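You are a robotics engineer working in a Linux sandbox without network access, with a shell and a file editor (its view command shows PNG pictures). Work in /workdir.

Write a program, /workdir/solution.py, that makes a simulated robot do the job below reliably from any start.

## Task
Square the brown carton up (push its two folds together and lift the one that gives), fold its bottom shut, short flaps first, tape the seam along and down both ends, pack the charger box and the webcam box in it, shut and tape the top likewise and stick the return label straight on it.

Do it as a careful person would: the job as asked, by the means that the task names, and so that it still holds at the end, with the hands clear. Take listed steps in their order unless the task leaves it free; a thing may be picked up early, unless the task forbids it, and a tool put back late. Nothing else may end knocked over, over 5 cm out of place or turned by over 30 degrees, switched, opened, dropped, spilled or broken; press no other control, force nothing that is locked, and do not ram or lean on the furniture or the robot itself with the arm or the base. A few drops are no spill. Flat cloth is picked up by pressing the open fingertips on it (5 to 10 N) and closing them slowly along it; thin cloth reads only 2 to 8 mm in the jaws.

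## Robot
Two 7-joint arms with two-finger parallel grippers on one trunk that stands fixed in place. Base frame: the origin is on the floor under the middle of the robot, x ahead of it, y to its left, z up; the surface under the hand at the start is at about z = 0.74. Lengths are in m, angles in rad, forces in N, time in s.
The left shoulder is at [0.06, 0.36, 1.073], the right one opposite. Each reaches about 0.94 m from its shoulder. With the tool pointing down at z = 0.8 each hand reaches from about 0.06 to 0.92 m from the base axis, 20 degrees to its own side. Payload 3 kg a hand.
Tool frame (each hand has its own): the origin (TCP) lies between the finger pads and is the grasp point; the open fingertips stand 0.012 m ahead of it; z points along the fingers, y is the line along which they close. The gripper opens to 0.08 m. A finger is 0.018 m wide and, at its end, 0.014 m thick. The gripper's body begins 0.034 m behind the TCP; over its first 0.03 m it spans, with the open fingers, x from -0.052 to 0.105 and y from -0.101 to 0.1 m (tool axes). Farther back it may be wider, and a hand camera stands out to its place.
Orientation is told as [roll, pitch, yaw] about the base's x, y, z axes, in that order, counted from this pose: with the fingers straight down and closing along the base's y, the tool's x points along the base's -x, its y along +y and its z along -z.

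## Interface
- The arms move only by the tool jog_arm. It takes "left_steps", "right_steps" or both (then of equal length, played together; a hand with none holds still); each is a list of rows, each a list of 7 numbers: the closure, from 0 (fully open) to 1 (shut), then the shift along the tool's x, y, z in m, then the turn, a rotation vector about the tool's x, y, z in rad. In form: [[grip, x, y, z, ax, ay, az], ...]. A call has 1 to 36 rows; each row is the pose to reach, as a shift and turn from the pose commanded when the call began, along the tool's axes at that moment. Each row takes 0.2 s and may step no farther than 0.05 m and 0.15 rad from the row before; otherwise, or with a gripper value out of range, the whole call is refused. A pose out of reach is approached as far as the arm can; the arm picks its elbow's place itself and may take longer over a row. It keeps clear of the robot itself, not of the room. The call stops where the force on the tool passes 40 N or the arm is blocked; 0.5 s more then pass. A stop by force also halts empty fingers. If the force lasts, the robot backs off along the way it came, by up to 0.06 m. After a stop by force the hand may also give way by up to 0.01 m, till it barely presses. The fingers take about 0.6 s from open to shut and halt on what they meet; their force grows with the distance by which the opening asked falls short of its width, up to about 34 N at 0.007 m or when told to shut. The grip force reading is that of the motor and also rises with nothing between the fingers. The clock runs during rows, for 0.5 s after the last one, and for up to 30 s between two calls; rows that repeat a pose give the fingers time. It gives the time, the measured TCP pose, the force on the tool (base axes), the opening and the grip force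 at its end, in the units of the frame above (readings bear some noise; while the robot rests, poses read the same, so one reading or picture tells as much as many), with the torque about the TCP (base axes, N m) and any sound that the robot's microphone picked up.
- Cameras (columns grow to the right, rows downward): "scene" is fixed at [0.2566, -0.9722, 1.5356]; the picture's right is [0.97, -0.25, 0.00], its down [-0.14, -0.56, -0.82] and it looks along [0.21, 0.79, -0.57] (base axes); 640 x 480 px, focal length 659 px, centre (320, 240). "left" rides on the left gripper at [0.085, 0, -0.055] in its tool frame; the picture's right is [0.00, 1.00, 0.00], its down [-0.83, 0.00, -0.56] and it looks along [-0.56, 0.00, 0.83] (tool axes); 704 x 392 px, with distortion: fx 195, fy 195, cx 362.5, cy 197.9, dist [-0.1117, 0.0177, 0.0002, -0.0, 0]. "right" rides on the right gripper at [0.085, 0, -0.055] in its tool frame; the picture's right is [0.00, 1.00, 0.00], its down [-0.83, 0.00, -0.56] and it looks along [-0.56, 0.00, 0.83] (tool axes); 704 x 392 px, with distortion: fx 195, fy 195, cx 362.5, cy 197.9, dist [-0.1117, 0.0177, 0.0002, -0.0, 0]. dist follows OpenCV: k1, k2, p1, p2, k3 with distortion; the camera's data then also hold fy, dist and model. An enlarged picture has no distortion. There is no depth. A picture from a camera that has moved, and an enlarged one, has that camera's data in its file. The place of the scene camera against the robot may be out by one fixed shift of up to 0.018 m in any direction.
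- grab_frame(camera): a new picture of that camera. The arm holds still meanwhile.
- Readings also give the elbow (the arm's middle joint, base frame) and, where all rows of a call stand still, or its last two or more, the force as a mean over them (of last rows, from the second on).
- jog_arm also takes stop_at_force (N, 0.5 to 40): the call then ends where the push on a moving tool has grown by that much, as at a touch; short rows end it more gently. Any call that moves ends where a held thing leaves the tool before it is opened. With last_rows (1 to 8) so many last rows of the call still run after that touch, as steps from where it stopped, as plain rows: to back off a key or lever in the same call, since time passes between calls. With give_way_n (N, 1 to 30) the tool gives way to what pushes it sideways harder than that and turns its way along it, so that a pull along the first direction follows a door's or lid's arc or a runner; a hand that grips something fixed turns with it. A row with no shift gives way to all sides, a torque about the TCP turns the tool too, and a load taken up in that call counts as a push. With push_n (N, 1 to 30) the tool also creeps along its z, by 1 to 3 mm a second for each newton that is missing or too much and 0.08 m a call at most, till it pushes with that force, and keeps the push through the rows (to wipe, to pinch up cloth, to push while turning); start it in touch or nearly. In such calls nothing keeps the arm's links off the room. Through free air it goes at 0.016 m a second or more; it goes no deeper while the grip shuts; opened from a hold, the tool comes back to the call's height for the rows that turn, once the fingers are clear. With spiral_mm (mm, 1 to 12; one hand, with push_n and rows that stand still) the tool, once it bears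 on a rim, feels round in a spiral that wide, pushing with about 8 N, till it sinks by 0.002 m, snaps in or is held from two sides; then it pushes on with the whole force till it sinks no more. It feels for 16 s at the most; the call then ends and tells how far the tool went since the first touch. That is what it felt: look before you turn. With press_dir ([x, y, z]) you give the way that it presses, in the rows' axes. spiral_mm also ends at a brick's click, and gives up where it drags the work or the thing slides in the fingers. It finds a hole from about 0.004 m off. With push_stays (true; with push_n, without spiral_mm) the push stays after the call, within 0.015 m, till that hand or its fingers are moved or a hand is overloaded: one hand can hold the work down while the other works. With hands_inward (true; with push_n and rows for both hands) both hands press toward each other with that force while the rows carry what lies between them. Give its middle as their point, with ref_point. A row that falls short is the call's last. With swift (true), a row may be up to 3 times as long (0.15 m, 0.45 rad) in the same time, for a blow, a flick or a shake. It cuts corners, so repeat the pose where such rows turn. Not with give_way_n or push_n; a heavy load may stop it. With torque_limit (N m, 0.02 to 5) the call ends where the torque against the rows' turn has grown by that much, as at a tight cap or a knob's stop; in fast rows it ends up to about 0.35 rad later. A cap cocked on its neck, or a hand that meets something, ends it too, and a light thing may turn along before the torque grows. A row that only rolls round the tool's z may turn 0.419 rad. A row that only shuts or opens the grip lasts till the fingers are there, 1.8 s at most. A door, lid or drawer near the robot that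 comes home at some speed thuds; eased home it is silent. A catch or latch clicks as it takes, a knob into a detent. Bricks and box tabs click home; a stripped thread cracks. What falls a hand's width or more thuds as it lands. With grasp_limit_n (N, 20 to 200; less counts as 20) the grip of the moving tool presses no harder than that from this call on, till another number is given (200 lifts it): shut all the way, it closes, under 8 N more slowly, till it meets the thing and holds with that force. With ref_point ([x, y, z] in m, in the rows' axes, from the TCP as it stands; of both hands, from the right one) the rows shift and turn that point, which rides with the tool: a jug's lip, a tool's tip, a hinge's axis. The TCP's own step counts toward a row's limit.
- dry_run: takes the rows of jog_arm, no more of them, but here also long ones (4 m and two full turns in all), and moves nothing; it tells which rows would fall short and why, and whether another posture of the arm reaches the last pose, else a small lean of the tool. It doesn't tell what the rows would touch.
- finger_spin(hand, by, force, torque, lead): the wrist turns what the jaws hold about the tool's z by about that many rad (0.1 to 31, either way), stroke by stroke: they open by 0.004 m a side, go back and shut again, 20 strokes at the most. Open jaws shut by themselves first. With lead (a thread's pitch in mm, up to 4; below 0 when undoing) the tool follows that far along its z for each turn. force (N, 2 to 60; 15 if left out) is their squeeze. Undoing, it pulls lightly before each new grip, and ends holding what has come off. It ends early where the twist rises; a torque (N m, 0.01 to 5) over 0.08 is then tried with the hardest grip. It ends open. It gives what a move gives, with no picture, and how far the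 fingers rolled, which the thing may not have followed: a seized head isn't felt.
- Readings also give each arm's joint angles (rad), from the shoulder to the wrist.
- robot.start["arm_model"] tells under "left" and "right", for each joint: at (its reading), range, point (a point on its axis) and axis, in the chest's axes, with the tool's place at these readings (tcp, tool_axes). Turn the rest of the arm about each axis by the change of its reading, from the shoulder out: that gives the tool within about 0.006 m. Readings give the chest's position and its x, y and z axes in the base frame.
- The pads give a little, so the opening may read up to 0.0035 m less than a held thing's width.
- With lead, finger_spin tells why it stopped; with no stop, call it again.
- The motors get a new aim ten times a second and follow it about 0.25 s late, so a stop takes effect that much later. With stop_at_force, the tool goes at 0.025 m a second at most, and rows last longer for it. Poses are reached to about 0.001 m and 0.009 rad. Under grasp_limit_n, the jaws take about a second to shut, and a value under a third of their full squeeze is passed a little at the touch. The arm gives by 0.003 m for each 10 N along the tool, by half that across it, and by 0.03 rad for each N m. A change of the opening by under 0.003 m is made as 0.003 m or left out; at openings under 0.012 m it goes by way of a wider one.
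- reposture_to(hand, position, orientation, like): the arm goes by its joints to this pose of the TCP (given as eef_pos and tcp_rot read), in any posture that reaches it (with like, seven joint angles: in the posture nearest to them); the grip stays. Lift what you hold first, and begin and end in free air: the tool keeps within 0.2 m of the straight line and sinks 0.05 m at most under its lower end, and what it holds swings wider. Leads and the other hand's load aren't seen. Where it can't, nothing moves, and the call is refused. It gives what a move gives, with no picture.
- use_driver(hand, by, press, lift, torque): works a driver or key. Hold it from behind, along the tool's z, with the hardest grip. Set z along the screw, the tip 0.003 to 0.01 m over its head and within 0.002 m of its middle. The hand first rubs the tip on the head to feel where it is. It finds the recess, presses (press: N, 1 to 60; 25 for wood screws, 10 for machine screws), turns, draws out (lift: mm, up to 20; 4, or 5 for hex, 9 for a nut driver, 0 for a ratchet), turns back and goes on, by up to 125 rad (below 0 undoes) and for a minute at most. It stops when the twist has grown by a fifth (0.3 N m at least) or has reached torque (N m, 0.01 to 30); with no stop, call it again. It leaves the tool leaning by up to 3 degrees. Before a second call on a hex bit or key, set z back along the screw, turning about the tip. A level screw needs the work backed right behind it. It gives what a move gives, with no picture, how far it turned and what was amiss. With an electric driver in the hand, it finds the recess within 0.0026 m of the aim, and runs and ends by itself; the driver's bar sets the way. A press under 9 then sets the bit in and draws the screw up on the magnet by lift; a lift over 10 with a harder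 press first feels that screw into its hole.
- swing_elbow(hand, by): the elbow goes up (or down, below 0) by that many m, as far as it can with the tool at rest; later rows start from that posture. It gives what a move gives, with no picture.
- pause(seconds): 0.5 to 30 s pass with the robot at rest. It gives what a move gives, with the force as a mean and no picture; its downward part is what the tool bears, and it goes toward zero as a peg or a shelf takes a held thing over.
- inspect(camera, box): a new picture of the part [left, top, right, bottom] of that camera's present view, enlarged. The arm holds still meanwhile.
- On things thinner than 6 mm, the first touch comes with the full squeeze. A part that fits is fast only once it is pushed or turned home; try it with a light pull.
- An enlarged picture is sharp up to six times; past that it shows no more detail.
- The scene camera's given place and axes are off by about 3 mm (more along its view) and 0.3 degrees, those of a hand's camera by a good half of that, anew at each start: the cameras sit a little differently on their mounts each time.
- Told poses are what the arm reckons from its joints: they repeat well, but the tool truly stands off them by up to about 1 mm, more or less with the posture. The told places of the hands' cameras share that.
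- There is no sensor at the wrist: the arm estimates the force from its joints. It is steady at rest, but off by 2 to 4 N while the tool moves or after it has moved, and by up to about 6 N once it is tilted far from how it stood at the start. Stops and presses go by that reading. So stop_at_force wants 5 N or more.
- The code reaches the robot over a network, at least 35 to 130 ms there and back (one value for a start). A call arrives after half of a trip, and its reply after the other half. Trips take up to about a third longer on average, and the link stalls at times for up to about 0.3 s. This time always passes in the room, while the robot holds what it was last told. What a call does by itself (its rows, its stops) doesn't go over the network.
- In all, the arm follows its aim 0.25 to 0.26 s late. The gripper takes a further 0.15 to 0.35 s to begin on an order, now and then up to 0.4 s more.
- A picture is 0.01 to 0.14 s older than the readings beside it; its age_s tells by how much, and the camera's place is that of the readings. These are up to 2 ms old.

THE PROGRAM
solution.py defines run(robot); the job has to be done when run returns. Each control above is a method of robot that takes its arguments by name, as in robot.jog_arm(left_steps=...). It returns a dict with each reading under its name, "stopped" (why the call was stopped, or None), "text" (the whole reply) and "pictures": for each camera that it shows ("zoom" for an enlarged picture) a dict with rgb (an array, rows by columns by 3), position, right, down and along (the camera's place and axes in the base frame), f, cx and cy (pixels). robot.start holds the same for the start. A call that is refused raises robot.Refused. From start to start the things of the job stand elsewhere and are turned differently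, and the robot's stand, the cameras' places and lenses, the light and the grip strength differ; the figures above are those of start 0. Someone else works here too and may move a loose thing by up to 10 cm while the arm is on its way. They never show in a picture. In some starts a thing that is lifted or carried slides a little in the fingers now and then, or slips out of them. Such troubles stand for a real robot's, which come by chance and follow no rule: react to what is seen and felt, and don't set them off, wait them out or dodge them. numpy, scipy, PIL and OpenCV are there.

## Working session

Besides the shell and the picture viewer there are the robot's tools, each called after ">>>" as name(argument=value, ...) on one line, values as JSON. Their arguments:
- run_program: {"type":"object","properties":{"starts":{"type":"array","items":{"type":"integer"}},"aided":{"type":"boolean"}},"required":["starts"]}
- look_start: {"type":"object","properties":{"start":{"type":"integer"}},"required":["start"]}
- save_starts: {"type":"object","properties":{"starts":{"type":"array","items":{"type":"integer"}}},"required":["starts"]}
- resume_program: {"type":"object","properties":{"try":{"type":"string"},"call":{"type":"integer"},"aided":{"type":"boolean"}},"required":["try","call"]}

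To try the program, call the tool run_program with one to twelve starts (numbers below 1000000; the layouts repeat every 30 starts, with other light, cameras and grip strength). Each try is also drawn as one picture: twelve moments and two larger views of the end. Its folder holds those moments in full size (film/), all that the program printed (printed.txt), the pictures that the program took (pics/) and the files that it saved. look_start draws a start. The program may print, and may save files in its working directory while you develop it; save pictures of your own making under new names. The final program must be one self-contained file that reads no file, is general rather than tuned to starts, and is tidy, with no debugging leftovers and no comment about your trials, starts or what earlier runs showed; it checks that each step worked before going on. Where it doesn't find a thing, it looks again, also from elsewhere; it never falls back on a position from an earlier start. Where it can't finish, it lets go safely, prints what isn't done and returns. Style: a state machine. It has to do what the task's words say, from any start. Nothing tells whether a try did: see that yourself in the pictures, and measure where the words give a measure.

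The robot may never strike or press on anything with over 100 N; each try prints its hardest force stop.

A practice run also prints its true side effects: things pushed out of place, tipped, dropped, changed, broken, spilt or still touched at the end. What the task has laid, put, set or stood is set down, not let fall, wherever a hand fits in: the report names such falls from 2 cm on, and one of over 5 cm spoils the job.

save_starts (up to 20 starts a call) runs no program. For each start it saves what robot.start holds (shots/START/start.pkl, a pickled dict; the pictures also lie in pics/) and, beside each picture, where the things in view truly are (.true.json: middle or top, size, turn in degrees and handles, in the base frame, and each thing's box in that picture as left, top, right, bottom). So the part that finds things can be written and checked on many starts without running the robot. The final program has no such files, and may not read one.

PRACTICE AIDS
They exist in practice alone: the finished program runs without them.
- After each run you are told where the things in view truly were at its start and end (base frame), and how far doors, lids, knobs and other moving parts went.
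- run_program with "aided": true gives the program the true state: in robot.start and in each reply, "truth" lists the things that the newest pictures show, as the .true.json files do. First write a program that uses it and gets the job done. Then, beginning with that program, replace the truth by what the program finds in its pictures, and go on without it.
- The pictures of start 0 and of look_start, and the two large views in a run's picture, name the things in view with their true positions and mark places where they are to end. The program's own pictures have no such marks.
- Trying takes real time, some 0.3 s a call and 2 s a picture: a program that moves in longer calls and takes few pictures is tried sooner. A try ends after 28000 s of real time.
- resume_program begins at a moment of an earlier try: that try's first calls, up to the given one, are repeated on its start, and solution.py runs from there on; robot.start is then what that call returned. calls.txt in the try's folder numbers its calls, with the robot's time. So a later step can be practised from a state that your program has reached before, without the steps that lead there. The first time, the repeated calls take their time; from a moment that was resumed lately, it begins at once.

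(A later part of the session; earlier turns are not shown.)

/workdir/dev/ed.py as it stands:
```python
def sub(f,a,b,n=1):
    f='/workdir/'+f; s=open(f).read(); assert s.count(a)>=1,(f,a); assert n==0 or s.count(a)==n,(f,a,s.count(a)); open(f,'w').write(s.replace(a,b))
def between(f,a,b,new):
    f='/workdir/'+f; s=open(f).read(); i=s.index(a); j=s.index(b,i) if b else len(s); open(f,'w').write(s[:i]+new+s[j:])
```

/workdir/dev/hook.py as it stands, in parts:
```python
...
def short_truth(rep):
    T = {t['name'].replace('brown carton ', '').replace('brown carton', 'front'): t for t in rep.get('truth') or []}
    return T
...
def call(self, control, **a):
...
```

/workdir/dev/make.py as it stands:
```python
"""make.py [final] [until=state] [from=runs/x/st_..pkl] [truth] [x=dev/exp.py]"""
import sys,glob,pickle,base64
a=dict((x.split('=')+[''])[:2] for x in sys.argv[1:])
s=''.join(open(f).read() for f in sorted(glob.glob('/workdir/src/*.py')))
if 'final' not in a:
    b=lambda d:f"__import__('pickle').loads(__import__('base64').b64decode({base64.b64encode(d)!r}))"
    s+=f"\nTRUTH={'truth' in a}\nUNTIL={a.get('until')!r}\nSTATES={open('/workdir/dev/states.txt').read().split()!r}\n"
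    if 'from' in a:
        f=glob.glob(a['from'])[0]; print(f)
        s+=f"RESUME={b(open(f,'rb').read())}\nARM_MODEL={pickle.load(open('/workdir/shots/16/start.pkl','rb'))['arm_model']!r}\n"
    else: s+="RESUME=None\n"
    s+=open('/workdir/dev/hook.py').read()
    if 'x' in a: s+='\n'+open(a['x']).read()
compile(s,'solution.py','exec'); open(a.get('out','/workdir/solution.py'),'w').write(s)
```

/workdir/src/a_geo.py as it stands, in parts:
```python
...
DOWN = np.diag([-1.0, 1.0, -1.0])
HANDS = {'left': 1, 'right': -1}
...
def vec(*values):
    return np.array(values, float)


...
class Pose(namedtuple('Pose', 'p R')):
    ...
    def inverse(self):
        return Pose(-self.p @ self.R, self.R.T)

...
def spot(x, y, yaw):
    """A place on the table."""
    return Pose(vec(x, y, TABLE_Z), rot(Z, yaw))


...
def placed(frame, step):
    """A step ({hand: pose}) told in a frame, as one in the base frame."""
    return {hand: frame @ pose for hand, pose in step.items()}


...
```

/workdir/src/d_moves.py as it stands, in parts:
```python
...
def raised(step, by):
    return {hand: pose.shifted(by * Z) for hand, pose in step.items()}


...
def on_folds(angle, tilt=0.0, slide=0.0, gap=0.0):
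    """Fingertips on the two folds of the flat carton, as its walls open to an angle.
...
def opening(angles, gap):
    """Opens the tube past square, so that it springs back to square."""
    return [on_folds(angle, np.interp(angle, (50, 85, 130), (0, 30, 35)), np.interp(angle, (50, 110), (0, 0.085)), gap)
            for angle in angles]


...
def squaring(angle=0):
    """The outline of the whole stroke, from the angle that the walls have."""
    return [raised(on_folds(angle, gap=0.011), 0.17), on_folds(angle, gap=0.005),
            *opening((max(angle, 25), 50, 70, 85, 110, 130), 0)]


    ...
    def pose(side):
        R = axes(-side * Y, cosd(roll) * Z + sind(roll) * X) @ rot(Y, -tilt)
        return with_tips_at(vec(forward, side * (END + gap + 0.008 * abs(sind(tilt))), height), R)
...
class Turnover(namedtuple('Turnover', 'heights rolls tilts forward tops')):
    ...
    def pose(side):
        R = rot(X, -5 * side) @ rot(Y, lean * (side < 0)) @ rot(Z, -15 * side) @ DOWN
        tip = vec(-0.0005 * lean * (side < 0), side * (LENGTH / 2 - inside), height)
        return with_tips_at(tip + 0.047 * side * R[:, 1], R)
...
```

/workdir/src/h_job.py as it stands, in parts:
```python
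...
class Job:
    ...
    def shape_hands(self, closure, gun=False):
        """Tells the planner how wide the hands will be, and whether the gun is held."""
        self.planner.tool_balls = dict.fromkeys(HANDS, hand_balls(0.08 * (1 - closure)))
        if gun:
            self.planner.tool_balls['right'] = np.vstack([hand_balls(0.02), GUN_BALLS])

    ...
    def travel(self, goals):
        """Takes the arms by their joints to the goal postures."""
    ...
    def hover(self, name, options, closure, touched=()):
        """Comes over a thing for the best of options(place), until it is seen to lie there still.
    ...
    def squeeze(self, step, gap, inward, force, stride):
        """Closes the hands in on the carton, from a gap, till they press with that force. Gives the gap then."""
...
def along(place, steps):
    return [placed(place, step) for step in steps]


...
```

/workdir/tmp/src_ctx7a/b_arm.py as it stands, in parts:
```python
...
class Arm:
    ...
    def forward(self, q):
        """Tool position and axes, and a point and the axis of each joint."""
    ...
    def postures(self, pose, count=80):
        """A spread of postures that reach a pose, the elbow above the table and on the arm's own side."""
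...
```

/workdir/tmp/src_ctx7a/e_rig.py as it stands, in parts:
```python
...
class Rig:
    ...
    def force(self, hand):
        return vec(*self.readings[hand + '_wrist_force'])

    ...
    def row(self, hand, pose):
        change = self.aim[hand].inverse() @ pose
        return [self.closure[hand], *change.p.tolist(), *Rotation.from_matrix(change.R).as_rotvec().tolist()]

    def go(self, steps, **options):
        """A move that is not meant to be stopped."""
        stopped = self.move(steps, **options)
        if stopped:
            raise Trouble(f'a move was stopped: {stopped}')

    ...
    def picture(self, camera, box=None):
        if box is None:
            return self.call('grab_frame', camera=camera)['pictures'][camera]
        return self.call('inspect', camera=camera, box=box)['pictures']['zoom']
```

```bash
cd /workdir; cat > dev/x2.py <<'E'
def experiment(job):
    rig = job.rig; arm = job.planner.arms['left']
    job.shape_hands(0); job.travel(job.planner.parked)
    for q in ([0.205,-1.07,1.079,2.284,0.962,1.521,1.825], [-0.407,-1.32,1.347,2.272,1.236,1.575,1.778], [-0.558,-0.981,1.694,2.154,1.111,1.169,1.824],[-0.604,-1.402,1.373,2.457,0.88,1.404,1.39], [0.362,-1.408,1.273,2.452,0.489,1.965,0.527]):
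        q = vec(*q); start = job.planner.parked['left']
        job.travel(job.planner.parked)
        for s in np.linspace(0, 1, 21)[6:]:
            g = start + s * (q - start); pose = arm.pose(g)
            try:
                rig.call('reposture_to', hand='left', position=pose.p.tolist(), like=g.tolist(), orientation=Rotation.from_matrix(pose.R @ DOWN).as_euler('xyz').tolist()); rig.aim['left'] = pose
            except rig.robot.Refused as e:
                P = arm.forward(g)[2]
                print(round(s, 2), pose.p, 'elbow', P[3], 'wrist', P[4], str(e)[:60])
                r = rig.call('dry_run', left_steps=[rig.row('left', pose)]); print('   ', r['text'][:260]); break
        else: print('ok', np.abs(rig.postures['left'] - q).max())
E
python dev/make.py x=dev/x2.py
```

```text
(no output)
```

>>> run_program(starts=[16], aided=true)

```text
start 16: the program ran to its end; ended at 98 s after 94 calls; force stops 0; side effects: none; picture: runs/052_start16/film.png
truly, at the start (base frame, m): brown carton middle [0.47, -0.055, 0.742], turned -90.0 degrees; charger box middle [0.385, 0.165, 0.758], turned -86.0 degrees; brown carton inside top [0.425, -0.055, 0.818], turned -90.0 degrees; webcam box middle [0.491, 0.202, 0.76], turned 108.0 degrees; return label middle [0.65, 0.185, 0.815], turned -90.0 degrees; carton leaflet middle [0.759, -0.13, 0.882], turned -90.0 degrees; brown carton back top flap middle [0.559, -0.205, 0.751], turned to 0.0 degrees (shut 90.0, open 0.0); brown carton front top flap middle [0.559, -0.055, 0.742], turned to 0.0 degrees (shut 90.0, open 0.0); brown carton back wall middle [0.47, -0.205, 0.751], turned to 178.0 degrees (shut 90.0, open 0.0); brown carton left top flap middle [0.555, -0.02, 0.748],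 turned to 0.0 degrees (shut 90.0, open 0.0); label feeder middle [0.676, 0.185, 0.777], turned -90.0 degrees; brown carton right top flap middle [0.555, -0.24, 0.744], turned to -0.0 degrees (shut 90.0, open 0.0); brown carton left wall middle [0.47, -0.02, 0.748], turned to 2.0 degrees (shut 90.0, open 0.0); brown carton right wall middle [0.47, -0.24, 0.744], turned to 2.0 degrees (shut 90.0, open 0.0); brown carton back bottom flap middle [0.381, -0.205, 0.751], turned to 0.0 degrees (shut 90.0, open 0.0); brown carton front bottom flap middle [0.381, -0.055, 0.742], turned to 0.0 degrees (shut 90.0, open 0.0)
truly, at the end (base frame, m): brown carton middle [0.47, -0.055, 0.742], turned -90.0 degrees; charger box middle [0.385, 0.165, 0.758], turned -86.0 degrees; brown carton inside top [0.425, -0.055, 0.818], turned -90.0 degrees; webcam box middle [0.491, 0.202, 0.76], turned 108.0 degrees; return label middle [0.65, 0.185, 0.815], turned -90.0 degrees; red tape gun middle [0.504, -0.426, 0.769], turned 2.0 degrees
truly, parts that move: brown carton back top flap turns from 90 (shut) to 0 (open) degrees: 0 at the start, 0 to 0 on the way, 0 at the end; brown carton front top flap turns from 90 (shut) to 0 (open) degrees: 0 at the start, 0 to 0 on the way, 0 at the end; brown carton back wall turns from 90 (shut) to 0 (open) degrees: 178 at the start, 178 to 178 on the way, 178 at the end; brown carton left top flap turns from 90 (shut) to 0 (open) degrees: 0 at the start, 0 to 0 on the way, 0 at the end; brown carton right top flap turns from 90 (shut) to 0 (open) degrees: -0 at the start, -0 to -0 on the way, -0 at the end; brown carton left wall turns from 90 (shut) to 0 (open) degrees: 2 at the start, 2 to 2 on the way, 2 at the end; brown carton right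 wall turns from 90 (shut) to 0 (open) degrees: 2 at the start, 2 to 2 on the way, 2 at the end; brown carton back bottom flap turns from 90 (shut) to 0 (open) degrees: 0 at the start, 0 to 0 on the way, 0 at the end
0.95 [ 0.048 -0.085  1.13 ] elbow [-0.201  0.339  1.268] wrist [-0.005  0.004  1.33 ] it found no way there; nothing moved
    every row is in reach
0.95 [ 0.222 -0.092  1.027] elbow [-0.184  0.174  1.185] wrist [ 0.135 -0.051  1.231] it found no way there; nothing moved
    every row is in reach
1.0 [ 0.222 -0.157  0.917] elbow [-0.124  0.149  1.241] wrist [ 0.148 -0.11   1.124] it found no way there; nothing moved
    every row is in reach
1.0 [0.355 0.085 0.987] elbow [-0.148  0.118  1.142] wrist [0.23  0.014 1.161] it found no way there; nothing moved
    every row is in reach
0.8 [0.088 0.09  1.116] elbow [-0.234  0.371  1.214] wrist [-0.031  0.047  1.303] it found no way there; nothing moved
    every row is in reach
end 89 None 38s
```

```bash
cd /workdir; for s in 33 39 31; do echo "--- $s"; awk '/== square/{n++} n>=1' runs/051_start$s/log.txt | grep -v '^  route\|rep ' | sed 's/ w 0.03[0-9]* 0.03[0-9]*//' | head -$([ $s = 31 ] && echo 24 || echo 34) | cut -c1-165; done
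```

```text
--- 33
[23] == square t=34.5
  plan 0 0.54 right ('tape gun', 122)
  [28] jog LR FL[1.5, 0.4, -0.9] FR[-1.8, 1.3, 0.5]  
  [29] jog LR FL[1.5, 0.5, -0.9] FR[-1.8, 1.3, 0.5]  
  [31] truth mid [ 0.504 -0.07   0.746] front ([0.518, 0.003, 0.742], -101.0, 0) bbf=0 btf=0 bw=178 lbf=0 ltf=0 lw=2 rbf=0 rtf=0 rw=2
  [32] spy carton m=1.04 [ 0.503 -0.07 ] -11.6 ex=[] moved [0. 1.] -0.2
  [33] jog LR FL[0.0, 0.5, 0.9] FR[-0.2, 0.5, -0.8]  
  [34] jog LR FL[0.0, 0.0, 1.5] FR[-0.3, 1.0, 1.0]  
  [35] jog LR FL[1.4, 4.6, 0.7] FR[-2.2, -4.7, 0.0]  
  [36] jog LR FL[1.7, 7.3, 1.9] FR[-3.4, -7.7, 1.7]  
  [37] jog LR FL[2.4, 9.5, 1.1] FR[-3.7, -8.9, 0.7]  
  [38] jog LR FL[2.7, 10.5, 1.2] FR[-3.6, -9.1, 0.8]  
  [39] jog LR FL[3.3, 12.9, 2.1] FR[-3.6, -12.0, 2.2]  
  [40] jog LR FL[4.0, 14.8, 1.3] FR[-3.9, -13.9, 0.6]  
  [41] jog LR FL[3.6, 17.6, 1.9] FR[-4.6, -16.3, 1.4]  
  [42] jog LR FL[4.0, 19.4, 2.6] FR[-5.8, -19.7, 3.6]  
  [43] jog LR FL[4.6, 21.2, 2.4] FR[-5.8, -21.4, 1.3]  
  [44] jog LR FL[4.8, 23.3, 2.9] FR[-7.1, -23.3, 4.2]  
  [45] jog LR FL[-0.3, -0.5, 0.9] FR[-1.6, 1.6, -0.5]  
  [46] jog LR FL[0.1, 0.3, 0.4] FR[-1.2, 1.3, -1.3]  
  [47] pau  FL[-0.1, 0.3, 0.2] FR[-0.7, 0.6, -1.5]  
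  [48] jog LR FL[0.1, 0.7, 1.6] FR[-1.0, 1.9, -1.1]  
  [49] jog L FL[0.5, -1.2, 1.7] FR[-0.9, 1.9, -1.1]  
  [50] jog LR FL[-0.5, -0.8, 0.5] FR[-2.3, 0.8, -1.0]  
[50] == check_square t=98.1
  plan 0 0.98 right joint limit
  [59] jog LR FL[-0.7, 0.3, 0.6] FR[-0.5, 2.4, -1.1]  
  [61] truth mid None front None lbf=0
  [62] spy carton m=0.88 [ 0.498 -0.129] -10.5 ex=[179.] moved [  7. -31.] 1.1
  [62] spy carton m=0.96 [0.526 0.026] -11.4 ex=[8.] moved [  3. 127.] 0.2
  [62] spy tape gun m=0.94 [ 0.413 -0.398] 2.6 ex=[] moved [-0.  0.] 0.1
  [62] spy label m=1.05 [0.653 0.235] -0.1 ex=[] moved [2. 0.] -0.0
  [62] spy charger box m=1.07 [0.374 0.226] 146.6 ex=[] moved [-1.  0.] -0.3
  [62] spy webcam box m=1.05 [0.536 0.265] 146.5 ex=[] moved [-2. -0.] 0.8
--- 39
[27] == square t=42.9
  plan 0 0.56 left ('webcam box', 0)
  [38] jog LR FL[-1.2, 0.3, -0.1] FR[0.8, -0.3, -0.3]  
  [39] jog LR FL[-1.1, 0.3, 0.0] FR[0.8, -0.4, -0.3]  
  [41] truth mid [ 0.44  -0.108  0.746] front ([0.447, -0.034, 0.742], -96.0, 0) bbf=0 btf=0 bw=178 fbf=0 ftf=0 lbf=0 ltf=0 lw=2 rbf=0 rtf=0 rw=2
  [42] spy carton m=1.05 [ 0.438 -0.109] -6.5 ex=[] moved [-1.  2.] 0.1
  [43] jog LR FL[-1.8, 1.1, 1.6] FR[0.9, 0.1, 1.2]  
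  [44] jog LR FL[-1.5, -0.4, 0.9] FR[-0.3, 0.2, 0.8]  
  [45] jog LR FL[0.0, 5.6, 1.7] FR[-1.9, -5.9, -0.2]  
  [46] jog LR FL[0.1, 7.0, 2.0] FR[-2.4, -8.6, -0.2]  
  [47] jog LR FL[0.6, 9.3, 1.7] FR[-2.6, -10.5, -0.7]  
  [48] jog LR FL[-0.6, 12.0, 2.8] FR[-2.8, -13.1, -0.6]  
  [49] jog LR FL[1.2, 13.4, 2.7] FR[-2.5, -13.3, -0.6]  
  [50] jog LR FL[-0.3, 16.4, 3.6] FR[-3.6, -17.5, -0.4]  
  [51] jog LR FL[0.0, 18.5, 4.2] FR[-3.2, -18.0, -0.4]  
  [52] jog LR FL[0.4, 20.7, 4.6] FR[-3.5, -20.3, -0.3]  
  [53] jog LR FL[0.8, 23.1, 5.2] FR[-4.7, -25.2, 0.1]  
  [54] jog LR FL[-0.8, -0.3, 0.7] FR[0.4, 1.2, 0.2]  
  [55] jog LR FL[1.2, -0.9, -1.5] FR[-0.6, 0.2, 0.6]  
  [56] pau  FL[0.9, -0.9, -1.8] FR[-0.7, 0.0, 0.7]  
  [57] jog LR FL[1.7, -0.1, 0.0] FR[-0.5, 1.3, 1.3]  
  [58] jog L FL[1.0, -1.6, -1.7] FR[-0.3, 1.2, 1.2]  
  [59] jog LR FL[0.8, -0.2, -0.9] FR[-0.1, 0.2, -0.7]  
[59] == check_square t=112.0
  plan 0 0.98 right joint limit
  [66] jog LR FL[-1.9, -0.6, 0.5] FR[0.3, 0.8, 0.1]  
  [68] truth mid None front None lbf=0 lw=12
  [69] spy carton m=0.88 [ 0.442 -0.177] -4.6 ex=[179.] moved [ 11. -39.] 2.0
  [69] spy carton m=0.96 [ 0.454 -0.021] -5.8 ex=[7.] moved [  6. 117.] 0.7
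  [69] spy tape gun m=0.91 [ 0.361 -0.449] 3.2 ex=[] moved [-0. -0.] 0.3
  [69] spy label m=1.06 [0.6   0.185] -0.1 ex=[] moved [-0.  1.] 0.2
  [69] spy charger box m=1.04 [0.355 0.163] 78.0 ex=[] moved [1. 0.] -1.3
  [69] spy webcam box m=0.98 [0.478 0.19 ] 60.8 ex=[] moved [-0.  0.] -0.9
[69] TROUBLE <run_path>.Trouble: the walls stand at 7 degrees
--- 31
[23] == square t=34.1
  plan 0 0.59 left ('webcam box', 0)
  [28] jog LR FL[-0.1, -0.6, -1.5] FR[-1.9, 0.3, -2.2]  
  [29] jog LR FL[-0.2, -0.6, -1.4] FR[-2.0, 0.5, -2.2]  
  [31] truth mid [ 0.512 -0.181  0.746] front ([0.525, -0.107, 0.742], -100.0, 0) bbf=0 btf=0 bw=178 fbf=0 lbf=0 ltf=0 lw=2 rbf=0 rtf=0 rw=2
  [32] spy carton m=1.00 [ 0.513 -0.181] -9.3 ex=[] moved [2. 2.] 0.7
  [33] jog LR FL[0.8, 1.0, 1.1] FR[-1.3, -0.4, -2.7]  
  [34] jog LR FL[1.4, -0.2, 2.2] FR[-0.9, 0.0, -1.1]  
  [35] jog LR FL[2.5, 6.4, 1.9] FR[-2.4, -5.1, 0.4]  
  [36] jog LR FL[2.5, 8.8, 2.1] FR[-2.5, -6.4, 0.5]  
  [37] jog LR FL[2.4, 11.2, 2.2] FR[-2.6, -8.7, 0.0]  
  [38] jog LR FL[3.3, 13.4, 2.6] FR[-3.9, -11.0, 0.4]  
  [39] jog LR FL[2.6, 16.3, 3.2] FR[-4.5, -14.9, 0.2]  
  [40] jog LR FL[3.6, 17.7, 3.2] FR[-4.7, -16.7, 0.7]  
  [41] jog LR FL[3.0, 20.7, 4.2] FR[-4.6, -18.5, 0.6]  
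  [42] jog LR FL[4.3, 21.8, 4.5] FR[-5.5, -20.8, 1.1]  
  [43] jog LR FL[3.5, 25.3, 5.3] FR[-5.5, -24.2, 0.7]  
  [44] jog LR FL[3.7, 8.8, 0.3] FR[-2.2, -8.6, 4.0]  
  [45] jog LR FL[1.1, 1.8, 0.9] FR[-2.4, -3.4, -1.6]  
  [46] pau  FL[1.2, 1.6, 0.2] FR[-2.2, -1.6, 0.4]  
  [47] jog LR FL[0.5, -0.9, 1.4] FR[-4.4, 0.0, 12.8]  
  [48] jog L FL[0.2, -3.6, 1.5] FR[-4.4, -0.3, 13.1]  
  [49] jog LR FL[0.4, 0.9, -0.5] FR[-1.3, -0.4, -2.2]  
[49] == check_square t=95.4
```

```bash
cd /workdir; cat > dev/x3.py <<'E'
def experiment(job):
    self = job; rig = job.rig; angle = 0
    place, _ = self.hover('carton', lambda at: {0: along(at, squaring(angle))}, 0.6, ['table'])
    rig.go(placed(place, raised(on_folds(angle, gap=0.007), 0.022)))
    rig.go(placed(place, on_folds(angle, gap=0.007)), stride=0.005, stop_at_force=15)
    gap = self.squeeze(lambda gap: placed(place, on_folds(0, gap=gap)), -0.002, place.R[:, 1], 23, 0.001)
    print('gap', gap)
    def show(a):
        rig.picture('scene'); T = short_truth(rig.readings)
        off = [(place.inverse() @ rig.pose(h).p - place.inverse() @ rig.aim[h].p) * 1e3 for h in HANDS]
        tilt = [np.degrees(Rotation.from_matrix(rig.pose(h).R @ rig.aim[h].R.T).as_rotvec()[0]).round(1) for h in HANDS]
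        print(a, np.round(rig.force('left') @ place.R)[1:], np.round(rig.force('right') @ place.R)[1:], np.round(off[0][1:], 1), np.round(off[1][1:], 1), tilt,
              {k[:7]: (np.round(place.inverse() @ vec(*t['centre']) * 1e3)[1:].tolist(), t.get('now')) for k, t in T.items() if 'wall' in k or k == 'front'})
        rig.picture('left'); rig.picture('right')
    show(0)
    for a in (4, 6, 9, 12, 16, 20, 25, 30):
        rig.go(along(place, opening([a], gap)), stride=0.007); show(a)
E
python dev/make.py truth from='runs/051_start33/st_023_*.pkl' x=dev/x3.py
```

```text
runs/051_start33/st_023_square.pkl
```

>>> resume_program(try="runs/051_start33", call=23, aided=true)

```text
start 33: the program ran to its end; ended at 66 s after 55 calls; force stops 0; side effects: return carton right is still touched; return carton left is still touched; picture: runs/053_start33/film.png
truly, at the start (base frame, m): brown carton middle [0.512, -0.016, 0.742], turned -101.0 degrees; charger box middle [0.372, 0.227, 0.758], turned 146.0 degrees; brown carton inside top [0.469, -0.007, 0.818], turned -101.0 degrees; webcam box middle [0.534, 0.265, 0.76], turned -33.0 degrees; return label middle [0.65, 0.235, 0.815], turned -90.0 degrees; label feeder middle [0.676, 0.235, 0.777], turned -90.0 degrees; brown carton front bottom flap middle [0.425, 0.002, 0.742], turned to 0.0 degrees (shut 90.0, open 0.0); brown carton back bottom flap middle [0.396, -0.145, 0.751], turned to 0.0 degrees (shut 90.0, open 0.0); brown carton left bottom flap middle [0.436, 0.035, 0.748], turned to 0.0 degrees (shut 90.0, open 0.0); brown carton back wall middle [0.483, -0.163, 0.751], turned to 178.0 degrees (shut 90.0, open 0.0); brown carton left wall middle [0.519, 0.019, 0.748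], turned to 2.0 degrees (shut 90.0, open 0.0); brown carton right bottom flap middle [0.393, -0.18, 0.744], turned to -0.0 degrees (shut 90.0, open 0.0); brown carton right wall middle [0.476, -0.197, 0.744], turned to 2.0 degrees (shut 90.0, open 0.0); brown carton left top flap middle [0.603, 0.002, 0.748], turned to 0.0 degrees (shut 90.0, open 0.0); brown carton front top flap middle [0.599, -0.033, 0.742], turned to 0.0 degrees (shut 90.0, open 0.0); brown carton back top flap middle [0.57, -0.18, 0.751], turned to 0.0 degrees (shut 90.0, open 0.0)
truly, at the end (base frame, m): brown carton middle [0.518, 0.003, 0.742], turned -101.0 degrees; charger box middle [0.372, 0.227, 0.758], turned 146.0 degrees; brown carton inside top [0.474, 0.012, 0.818], turned -101.0 degrees; webcam box middle [0.534, 0.265, 0.76], turned -33.0 degrees; brown carton left wall middle [0.527, 0.049, 0.783], turned to 30.5 degrees (shut 90.0, open 0.0); brown carton right wall middle [0.483, -0.169, 0.78], turned to 30.5 degrees (shut 90.0, open 0.0); brown carton left top flap middle [0.61, 0.032, 0.783], turned to 0.0 degrees (shut 90.0, open 0.0); brown carton left bottom flap middle [0.444, 0.065, 0.783], turned to 0.0 degrees (shut 90.0, open 0.0); brown carton back wall middle [0.493, -0.123, 0.822], turned to 149.5 degrees (shut 90.0, open 0.0); brown carton right bottom flap middle [0.4, -0.152, 0.78], turned to 0.0 degrees (shut 90.0, open 0.0); brown carton right top flap middle [0.567, -0.185, 0.78], turned to 0.0 degrees (shut 90.0, open 0.0); brown carton front top flap middle [0.605, -0.014, 0.742], turned to 0.1 degrees (shut 90.0, open 0.0); brown carton back bottom flap middle [0.405, -0.106, 0.822], turned to 0.0 degrees (shut 90.0, open 0.0); brown carton back top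 flap middle [0.58, -0.141, 0.822], turned to 0.0 degrees (shut 90.0, open 0.0); brown carton front bottom flap middle [0.431, 0.021, 0.742], turned to 0.1 degrees (shut 90.0, open 0.0); red tape gun middle [0.504, -0.376, 0.769], turned 2.0 degrees
truly, parts that move: brown carton front bottom flap turns from 90 (shut) to 0 (open) degrees: 0 at the start, 0 to 0.1 on the way, 0.1 at the end; brown carton back bottom flap turns from 90 (shut) to 0 (open) degrees: 0 at the start, 0 to 0 on the way, 0 at the end; brown carton left bottom flap turns from 90 (shut) to 0 (open) degrees: 0 at the start, 0 to 0 on the way, 0 at the end; brown carton back wall turns from 90 (shut) to 0 (open) degrees: 178 at the start, 149.5 to 178 on the way, 149.5 at the end; brown carton left wall turns from 90 (shut) to 0 (open) degrees: 2 at the start, 2 to 30.5 on the way, 30.5 at the end; brown carton right bottom flap turns from 90 (shut) to 0 (open) degrees: -0 at the start, -0 to -0 on the way, 0 at the end; brown carton right wall turns from 90 (shut) to 0 (open) degrees: 2 at the start, 2 to 30.5 on the way, 30.5 at the end; brown carton left top flap turns from 90 (shut) to 0 (open) degrees: 0 at the start, 0 to 0 on the way, 0 at the end
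gap -0.010000000000000002
0 [24.  4.] [-23.   1.] [9.7 0.7] [-9.6  0.1] [np.float64(0.4), np.float64(-0.8)] {'front': ([75.0, 2.0], None), 'left wa': ([111.0, 8.0], 2.0), 'right w': ([-110.0, 4.0], 2.0), 'back wa': ([-75.0, 11.0], 178.0)}
4 [24.  4.] [-22.   0.] [9.5 0.7] [-9.5 -0.7] [np.float64(0.4), np.float64(-0.8)] {'front': ([75.0, 2.0], None), 'left wa': ([111.0, 11.0], 3.8), 'right w': ([-110.0, 7.0], 3.8), 'back wa': ([-74.0, 16.0], 176.2)}
6 [24.  4.] [-21.  -0.] [9.3 0.7] [-9.6 -0.2] [np.float64(0.4), np.float64(-0.8)] {'front': ([75.0, 2.0], None), 'left wa': ([111.0, 13.0], 5.9), 'right w': ([-110.0, 9.0], 5.9), 'back wa': ([-74.0, 21.0], 174.1)}
9 [22.  4.] [-20.   1.] [8.6 0.6] [-8.8 -0.1] [np.float64(0.3), np.float64(-0.8)] {'front': ([75.0, 2.0], None), 'left wa': ([112.0, 17.0], 9.0), 'right w': ([-110.0, 14.0], 9.0), 'back wa': ([-73.0, 29.0], 171.0)}
12 [20.  4.] [-20.   0.] [8.3 0.6] [-7.7  0. ] [np.float64(0.2), np.float64(-0.6)] {'front': ([75.0, 2.0], None), 'left wa': ([113.0, 21.0], 12.1), 'right w': ([-109.0, 18.0], 12.1), 'back wa': ([-71.0, 37.0], 167.9)}
16 [19.  1.] [-17.   2.] [7.4 0.5] [-7.1 -0.1] [np.float64(0.2), np.float64(-0.6)] {'front': ([75.0, 2.0], None), 'left wa': ([113.0, 26.0], 16.2), 'right w': ([-108.0, 23.0], 16.2), 'back wa': ([-69.0, 47.0], 163.8)}
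20 [17.  1.] [-17.   2.] [6.5 0.5] [-6.3  0.6] [np.float64(0.2), np.float64(-0.5)] {'front': ([75.0, 2.0], None), 'left wa': ([115.0, 32.0], 20.4), 'right w': ([-106.0, 28.0], 20.4), 'back wa': ([-66.0, 58.0], 159.7)}
25 [13.  0.] [-13.   3.] [5.4 0.4] [-5.1  0.8] [np.float64(0.1), np.float64(-0.4)] {'front': ([75.0, 2.0], None), 'left wa': ([118.0, 38.0], 25.5), 'right w': ([-104.0, 34.0], 25.5), 'back wa': ([-60.0, 70.0], 154.5)}
30 [13.  0.] [-12.   4.] [5.1 0.4] [-4.9  0.3] [np.float64(0.1), np.float64(-0.3)] {'front': ([75.0, 2.0], None), 'left wa': ([122.0, 43.0], 30.5), 'right w': ([-101.0, 40.0], 30.5), 'back wa': ([-54.0, 82.0], 149.5)}
end 78 None 34s
```

```bash
cd /workdir; cat > dev/x3.py <<'E'
def experiment(job):
    self = job; rig = job.rig; gap = -0.011; place = spot(0.503, -0.070, -11.6)
    rig.aim = placed(place, on_folds(0, gap=gap)); rig.closure = dict.fromkeys(HANDS, 0.6)
    def show(a):
        rig.picture('scene'); T = short_truth(rig.readings)
        off = [(place.inverse() @ rig.pose(h).p - place.inverse() @ rig.aim[h].p) * 1e3 for h in HANDS]
        print(a, np.round(rig.force('left') @ place.R)[1:], np.round(rig.force('right') @ place.R)[1:], np.round(off[0][1:], 1), np.round(off[1][1:], 1), rig.pose('left').p[2],
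              {k[:7]: (np.round(place.inverse() @ vec(*t['centre']) * 1e3)[1:].tolist(), t.get('now')) for k, t in T.items() if 'wall' in k or k == 'front'})
        rig.picture('left'); rig.picture('right')
    rig.go(along(place, opening([4, 6, 9, 12, 16, 20], gap)), stride=0.007); show(20)
E
python dev/make.py truth from='runs/051_start33/st_023_*.pkl' x=dev/x3.py
```

```text
runs/051_start33/st_023_square.pkl
```

>>> resume_program(try="runs/051_start33", call=44, aided=true)

```text
start 33: the program ran to its end; ended at 58 s after 4 calls; force stops 0; side effects: return carton right is still touched; return carton left is still touched; picture: runs/054_start33/film.png
truly, at the start (base frame, m): brown carton middle [0.512, -0.016, 0.742], turned -101.0 degrees; charger box middle [0.372, 0.227, 0.758], turned 146.0 degrees; brown carton inside top [0.469, -0.007, 0.818], turned -101.0 degrees; webcam box middle [0.534, 0.265, 0.76], turned -33.0 degrees; return label middle [0.65, 0.235, 0.815], turned -90.0 degrees; label feeder middle [0.676, 0.235, 0.777], turned -90.0 degrees; brown carton front bottom flap middle [0.425, 0.002, 0.742], turned to 0.0 degrees (shut 90.0, open 0.0); brown carton back bottom flap middle [0.396, -0.145, 0.751], turned to 0.0 degrees (shut 90.0, open 0.0); brown carton left bottom flap middle [0.436, 0.035, 0.748], turned to 0.0 degrees (shut 90.0, open 0.0); brown carton back wall middle [0.483, -0.163, 0.751], turned to 178.0 degrees (shut 90.0, open 0.0); brown carton left wall middle [0.519, 0.019, 0.748], turned to 2.0 degrees (shut 90.0, open 0.0); brown carton right bottom flap middle [0.393, -0.18, 0.744], turned to -0.0 degrees (shut 90.0, open 0.0); brown carton right wall middle [0.476, -0.197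, 0.744], turned to 2.0 degrees (shut 90.0, open 0.0); brown carton left top flap middle [0.603, 0.002, 0.748], turned to 0.0 degrees (shut 90.0, open 0.0); brown carton front top flap middle [0.599, -0.033, 0.742], turned to 0.0 degrees (shut 90.0, open 0.0); brown carton back top flap middle [0.57, -0.18, 0.751], turned to 0.0 degrees (shut 90.0, open 0.0)
truly, at the end (base frame, m): brown carton middle [0.518, 0.003, 0.742], turned -101.0 degrees; charger box middle [0.372, 0.227, 0.758], turned 146.0 degrees; webcam box middle [0.534, 0.265, 0.76], turned -33.0 degrees; brown carton left wall middle [0.526, 0.043, 0.771], turned to 20.1 degrees (shut 90.0, open 0.0); brown carton right wall middle [0.483, -0.174, 0.768], turned to 20.0 degrees (shut 90.0, open 0.0); brown carton left top flap middle [0.61, 0.026, 0.771], turned to 0.0 degrees (shut 90.0, open 0.0); brown carton left bottom flap middle [0.443, 0.06, 0.771], turned to 0.0 degrees (shut 90.0, open 0.0); brown carton back wall middle [0.491, -0.135, 0.797], turned to 160.0 degrees (shut 90.0, open 0.0); brown carton right bottom flap middle [0.399, -0.157, 0.768], turned to 0.0 degrees (shut 90.0, open 0.0); brown carton right top flap middle [0.566, -0.191, 0.768], turned to 0.0 degrees (shut 90.0, open 0.0); red tape gun middle [0.504, -0.376, 0.769], turned 2.0 degrees; brown carton back bottom flap middle [0.404, -0.117, 0.797], turned to 0.0 degrees (shut 90.0, open 0.0); brown carton front top flap middle [0.606, -0.014, 0.742], turned to 0.1 degrees (shut 90.0, open 0.0); brown carton back top flap middle [0.578, -0.152, 0.797], turned to 0.0 degrees (shut 90.0, open 0.0); brown carton front bottom flap middle [0.431, 0.021, 0.742], turned to 0.1 degrees (shut 90.0, open 0.0); label feeder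 middle [0.676, 0.235, 0.777], turned -90.0 degrees
truly, parts that move: brown carton front bottom flap turns from 90 (shut) to 0 (open) degrees: 0 at the start, 0 to 0.1 on the way, 0.1 at the end; brown carton back bottom flap turns from 90 (shut) to 0 (open) degrees: 0 at the start, 0 to 0 on the way, 0 at the end; brown carton left bottom flap turns from 90 (shut) to 0 (open) degrees: 0 at the start, 0 to 0 on the way, 0 at the end; brown carton back wall turns from 90 (shut) to 0 (open) degrees: 178 at the start, 160 to 178 on the way, 160 at the end; brown carton left wall turns from 90 (shut) to 0 (open) degrees: 2 at the start, 2 to 20.1 on the way, 20.1 at the end; brown carton right bottom flap turns from 90 (shut) to 0 (open) degrees: -0 at the start, -0 to -0 on the way, 0 at the end; brown carton right wall turns from 90 (shut) to 0 (open) degrees: 2 at the start, 2 to 20 on the way, 20 at the end; brown carton left top flap turns from 90 (shut) to 0 (open) degrees: 0 at the start, 0 to 0 on the way, 0 at the end
20 [18.  2.] [-15.   2.] [ 7.9 -0.3] [-7.5  0.3] 0.7537 {'front': ([75.0, 2.0], None), 'left wa': ([115.0, 31.0], 20.1), 'right w': ([-106.0, 28.0], 20.0), 'back wa': ([-66.0, 57.0], 160.0)}
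end 27 None 5s
```

```bash
cd /workdir; sed -i 's/rig.go(along(place, opening(\[4, 6, 9, 12, 16, 20\], gap)), stride=0.007); show(20)/rig.go(along(place, opening([4, 6, 9, 12, 16, *range(20, 131, 5)], gap)), stride=0.007); show(130)/' dev/x3.py; python dev/make.py truth from='runs/051_start33/st_023_*.pkl' x=dev/x3.py; sed -n 43,47p runs/051_start33/calls.txt
```

```text
runs/051_start33/st_023_square.pkl
43 54.4 s jog_arm
44 55.2 s jog_arm
45 63.1 s jog_arm
46 68.8 s jog_arm
47 89.4 s pause
```

>>> resume_program(try="runs/051_start33", call=44, aided=true)

```text
start 33: the program ran to its end; ended at 69 s after 5 calls; force stops 0; side effects: none; picture: runs/055_start33/film.png
truly, at the start (base frame, m): brown carton middle [0.512, -0.016, 0.742], turned -101.0 degrees; charger box middle [0.372, 0.227, 0.758], turned 146.0 degrees; brown carton inside top [0.469, -0.007, 0.818], turned -101.0 degrees; webcam box middle [0.534, 0.265, 0.76], turned -33.0 degrees; return label middle [0.65, 0.235, 0.815], turned -90.0 degrees; label feeder middle [0.676, 0.235, 0.777], turned -90.0 degrees; brown carton front bottom flap middle [0.425, 0.002, 0.742], turned to 0.0 degrees (shut 90.0, open 0.0); brown carton back bottom flap middle [0.396, -0.145, 0.751], turned to 0.0 degrees (shut 90.0, open 0.0); brown carton left bottom flap middle [0.436, 0.035, 0.748], turned to 0.0 degrees (shut 90.0, open 0.0); brown carton back wall middle [0.483, -0.163, 0.751], turned to 178.0 degrees (shut 90.0, open 0.0); brown carton left wall middle [0.519, 0.019, 0.748], turned to 2.0 degrees (shut 90.0, open 0.0); brown carton right bottom flap middle [0.393, -0.18, 0.744], turned to -0.0 degrees (shut 90.0, open 0.0); brown carton right wall middle [0.476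, -0.197, 0.744], turned to 2.0 degrees (shut 90.0, open 0.0); brown carton left top flap middle [0.603, 0.002, 0.748], turned to 0.0 degrees (shut 90.0, open 0.0); brown carton front top flap middle [0.599, -0.033, 0.742], turned to 0.0 degrees (shut 90.0, open 0.0); brown carton back top flap middle [0.57, -0.18, 0.751], turned to 0.0 degrees (shut 90.0, open 0.0)
truly, at the end (base frame, m): charger box middle [0.372, 0.227, 0.758], turned 146.0 degrees; brown carton inside top [0.479, 0.034, 0.818], turned -101.0 degrees; webcam box middle [0.534, 0.265, 0.76], turned -33.0 degrees; brown carton left wall middle [0.53, 0.062, 0.763], turned to 13.6 degrees (shut 90.0, open 0.0); brown carton back wall middle [0.493, -0.117, 0.781], turned to 166.4 degrees (shut 90.0, open 0.0); brown carton right wall middle [0.486, -0.154, 0.759], turned to 13.6 degrees (shut 90.0, open 0.0); brown carton left top flap middle [0.613, 0.045, 0.763], turned to 0.0 degrees (shut 90.0, open 0.0); brown carton left bottom flap middle [0.447, 0.079, 0.763], turned to 0.0 degrees (shut 90.0, open 0.0); brown carton front top flap middle [0.609, 0.008, 0.742], turned to 0.1 degrees (shut 90.0, open 0.0); brown carton front bottom flap middle [0.435, 0.043, 0.742], turned to 0.1 degrees (shut 90.0, open 0.0); brown carton back top flap middle [0.581, -0.135, 0.781], turned to 0.0 degrees (shut 90.0, open 0.0); brown carton back bottom flap middle [0.406, -0.1, 0.781], turned to 0.0 degrees (shut 90.0, open 0.0); brown carton right top flap middle [0.569, -0.171, 0.759], turned to -0.0 degrees (shut 90.0, open 0.0); brown carton right bottom flap middle [0.403, -0.137, 0.759], turned to -0.0 degrees (shut 90.0, open 0.0); red tape gun middle [0.504, -0.376, 0.769], turned 2.0 degrees; carton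 leaflet middle [0.759, -0.08, 0.882], turned -90.0 degrees
truly, parts that move: brown carton front bottom flap turns from 90 (shut) to 0 (open) degrees: 0 at the start, 0 to 0.1 on the way, 0.1 at the end; brown carton back bottom flap turns from 90 (shut) to 0 (open) degrees: 0 at the start, 0 to 0 on the way, 0 at the end; brown carton left bottom flap turns from 90 (shut) to 0 (open) degrees: 0 at the start, 0 to 0 on the way, 0 at the end; brown carton back wall turns from 90 (shut) to 0 (open) degrees: 178 at the start, 166.4 to 178 on the way, 166.4 at the end; brown carton left wall turns from 90 (shut) to 0 (open) degrees: 2 at the start, 2 to 13.6 on the way, 13.6 at the end; brown carton right bottom flap turns from 90 (shut) to 0 (open) degrees: -0 at the start, -0 to -0 on the way, -0 at the end; brown carton right wall turns from 90 (shut) to 0 (open) degrees: 2 at the start, 2 to 13.6 on the way, 13.6 at the end; brown carton left top flap turns from 90 (shut) to 0 (open) degrees: 0 at the start, 0 to 0 on the way, 0 at the end
130 [0. 0.] [ 1. -2.] [-0.2  0.4] [0.1 0.2] 0.8736 {'front': ([97.0, 2.0], None), 'left wa': ([135.0, 23.0], 13.6), 'back wa': ([-48.0, 41.0], 166.4), 'right w': ([-86.0, 19.0], 13.6)}
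end 28 None 11s
```

```bash
cd /workdir; python - <<'E'
s=open('dev/x3.py').read()
i=s.index('    rig.go(along(place, opening([4')
s=s[:i]+"""    rig.go(along(place, opening([4, 6, 9, 12, 16, 20, 25, 30, 35], gap)), stride=0.007); show(35)
    for a in range(40, 75, 5):
        rig.go(along(place, opening([a], gap)), stride=0.007); show(a)
"""
s=s.replace("if 'wall' in k or k == 'front'","if k in ('left wall', 'front')")
open('dev/x3.py','w').write(s)
E
python dev/make.py truth from='runs/051_start33/st_023_*.pkl' x=dev/x3.py
```

```text
runs/051_start33/st_023_square.pkl
```

>>> resume_program(try="runs/051_start33", call=44, aided=true)

```text
start 33: the program ran to its end; ended at 71 s after 32 calls; force stops 0; side effects: none; picture: runs/056_start33/film.png
truly, at the start (base frame, m): brown carton middle [0.512, -0.016, 0.742], turned -101.0 degrees; charger box middle [0.372, 0.227, 0.758], turned 146.0 degrees; brown carton inside top [0.469, -0.007, 0.818], turned -101.0 degrees; webcam box middle [0.534, 0.265, 0.76], turned -33.0 degrees; return label middle [0.65, 0.235, 0.815], turned -90.0 degrees; label feeder middle [0.676, 0.235, 0.777], turned -90.0 degrees; brown carton front bottom flap middle [0.425, 0.002, 0.742], turned to 0.0 degrees (shut 90.0, open 0.0); brown carton back bottom flap middle [0.396, -0.145, 0.751], turned to 0.0 degrees (shut 90.0, open 0.0); brown carton left bottom flap middle [0.436, 0.035, 0.748], turned to 0.0 degrees (shut 90.0, open 0.0); brown carton back wall middle [0.483, -0.163, 0.751], turned to 178.0 degrees (shut 90.0, open 0.0); brown carton left wall middle [0.519, 0.019, 0.748], turned to 2.0 degrees (shut 90.0, open 0.0); brown carton right bottom flap middle [0.393, -0.18, 0.744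], turned to -0.0 degrees (shut 90.0, open 0.0); brown carton right wall middle [0.476, -0.197, 0.744], turned to 2.0 degrees (shut 90.0, open 0.0); brown carton left top flap middle [0.603, 0.002, 0.748], turned to 0.0 degrees (shut 90.0, open 0.0); brown carton front top flap middle [0.599, -0.033, 0.742], turned to 0.0 degrees (shut 90.0, open 0.0); brown carton back top flap middle [0.57, -0.18, 0.751], turned to 0.0 degrees (shut 90.0, open 0.0)
truly, at the end (base frame, m): brown carton middle [0.522, 0.025, 0.742], turned -101.0 degrees; charger box middle [0.372, 0.227, 0.758], turned 146.0 degrees; brown carton inside top [0.478, 0.033, 0.818], turned -101.0 degrees; webcam box middle [0.534, 0.265, 0.76], turned -33.0 degrees; brown carton left wall middle [0.53, 0.062, 0.767], turned to 16.2 degrees (shut 90.0, open 0.0); brown carton left top flap middle [0.613, 0.046, 0.767], turned to 0.0 degrees (shut 90.0, open 0.0); brown carton left bottom flap middle [0.446, 0.079, 0.767], turned to 0.0 degrees (shut 90.0, open 0.0); brown carton right wall middle [0.486, -0.155, 0.763], turned to 16.2 degrees (shut 90.0, open 0.0); brown carton front top flap middle [0.609, 0.007, 0.742], turned to 0.1 degrees (shut 90.0, open 0.0); brown carton front bottom flap middle [0.435, 0.042, 0.742], turned to 0.3 degrees (shut 90.0, open 0.0); brown carton back wall middle [0.494, -0.117, 0.788], turned to 163.8 degrees (shut 90.0, open 0.0); brown carton right bottom flap middle [0.403, -0.138, 0.763], turned to -0.0 degrees (shut 90.0, open 0.0); brown carton right top flap middle [0.57, -0.171, 0.763], turned to -0.1 degrees (shut 90.0, open 0.0); brown carton back bottom flap middle [0.407, -0.099, 0.788], turned to 0.0 degrees (shut 90.0, open 0.0); brown carton back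 top flap middle [0.581, -0.134, 0.788], turned to 0.0 degrees (shut 90.0, open 0.0); red tape gun middle [0.504, -0.376, 0.769], turned 2.0 degrees
truly, parts that move: brown carton front bottom flap turns from 90 (shut) to 0 (open) degrees: 0 at the start, 0 to 0.3 on the way, 0.3 at the end; brown carton back bottom flap turns from 90 (shut) to 0 (open) degrees: 0 at the start, 0 to 0 on the way, 0 at the end; brown carton left bottom flap turns from 90 (shut) to 0 (open) degrees: 0 at the start, 0 to 0 on the way, 0 at the end; brown carton back wall turns from 90 (shut) to 0 (open) degrees: 178 at the start, 125.8 to 178 on the way, 163.8 at the end; brown carton left wall turns from 90 (shut) to 0 (open) degrees: 2 at the start, 2 to 54.2 on the way, 16.2 at the end; brown carton right bottom flap turns from 90 (shut) to 0 (open) degrees: -0 at the start, -0 to -0 on the way, -0 at the end; brown carton right wall turns from 90 (shut) to 0 (open) degrees: 2 at the start, 2 to 54.2 on the way, 16.2 at the end; brown carton left top flap turns from 90 (shut) to 0 (open) degrees: 0 at the start, 0 to 0 on the way, 0 at the end
35 [14.  1.] [-15.   7.] [ 6.3 -0.5] [-5.3  1.8] 0.7535 {'front': ([75.0, 2.0], None), 'left wa': ([126.0, 49.0], 35.9)}
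40 [14.  0.] [-12.   6.] [ 5.9 -0.6] [-5.1  2.3] 0.7534 {'front': ([75.0, 2.0], None), 'left wa': ([130.0, 54.0], 41.2)}
45 [11.  0.] [-10.   7.] [ 2.9 -0.9] [-3.1  1.3] 0.7531 {'front': ([71.0, 2.0], None), 'left wa': ([134.0, 62.0], 49.3)}
50 [10.  3.] [-8.  1.] [3.5 0.6] [-3.5  0.2] 0.7546 {'front': ([69.0, 2.0], None), 'left wa': ([138.0, 66.0], 54.2)}
55 [3. 3.] [1. 0.] [-0.1 -0.1] [-0.7  0.2] 0.7703 {'front': ([69.0, 3.0], None), 'left wa': ([136.0, 65.0], 52.3)}
60 [2. 1.] [-0. -1.] [-0.2  0.1] [-0.8  0.1] 0.7868 {'front': ([83.0, 13.0], None), 'left wa': ([139.0, 56.0], 36.2)}
65 [ 1. -0.] [ 2. -0.] [-0.3 -0.5] [-0.6 -0.2] 0.8023 {'front': ([97.0, 2.0], None), 'left wa': ([135.0, 27.0], 16.2)}
70 [ 1. -2.] [2. 0.] [-0.9  0.4] [-0.4 -0.4] 0.819 {'front': ([97.0, 2.0], None), 'left wa': ([135.0, 27.0], 16.2)}
end 55 None 23s
```

```bash
cd /workdir; python - <<'E'
import sys; sys.path.insert(0,'dev')
from ed import *
sub('src/d_moves.py',"np.interp(angle, (50, 85, 130), (0, 30, 35))","np.interp(angle, (12, 50, 85, 130), (0, 17, 30, 35))")
s=open('dev/x3.py').read()
i=s.index('    rig.go(along(place, opening([4')
s=s[:i]+"""    rig.go(along(place, opening([4, 6, 9, 12, 16, 20], gap)), stride=0.007); show(20)
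    for a in range(30, 131, 10):
        rig.go(along(place, opening([a - 5, a], gap)), stride=0.007); show(a)
"""
s=s.replace(" rig.pose('left').p[2],","").replace("        rig.picture('left'); rig.picture('right')\n","")
open('dev/x3.py','w').write(s)
E
python dev/make.py truth from='runs/051_start33/st_023_*.pkl' x=dev/x3.py
```

```text
runs/051_start33/st_023_square.pkl
```

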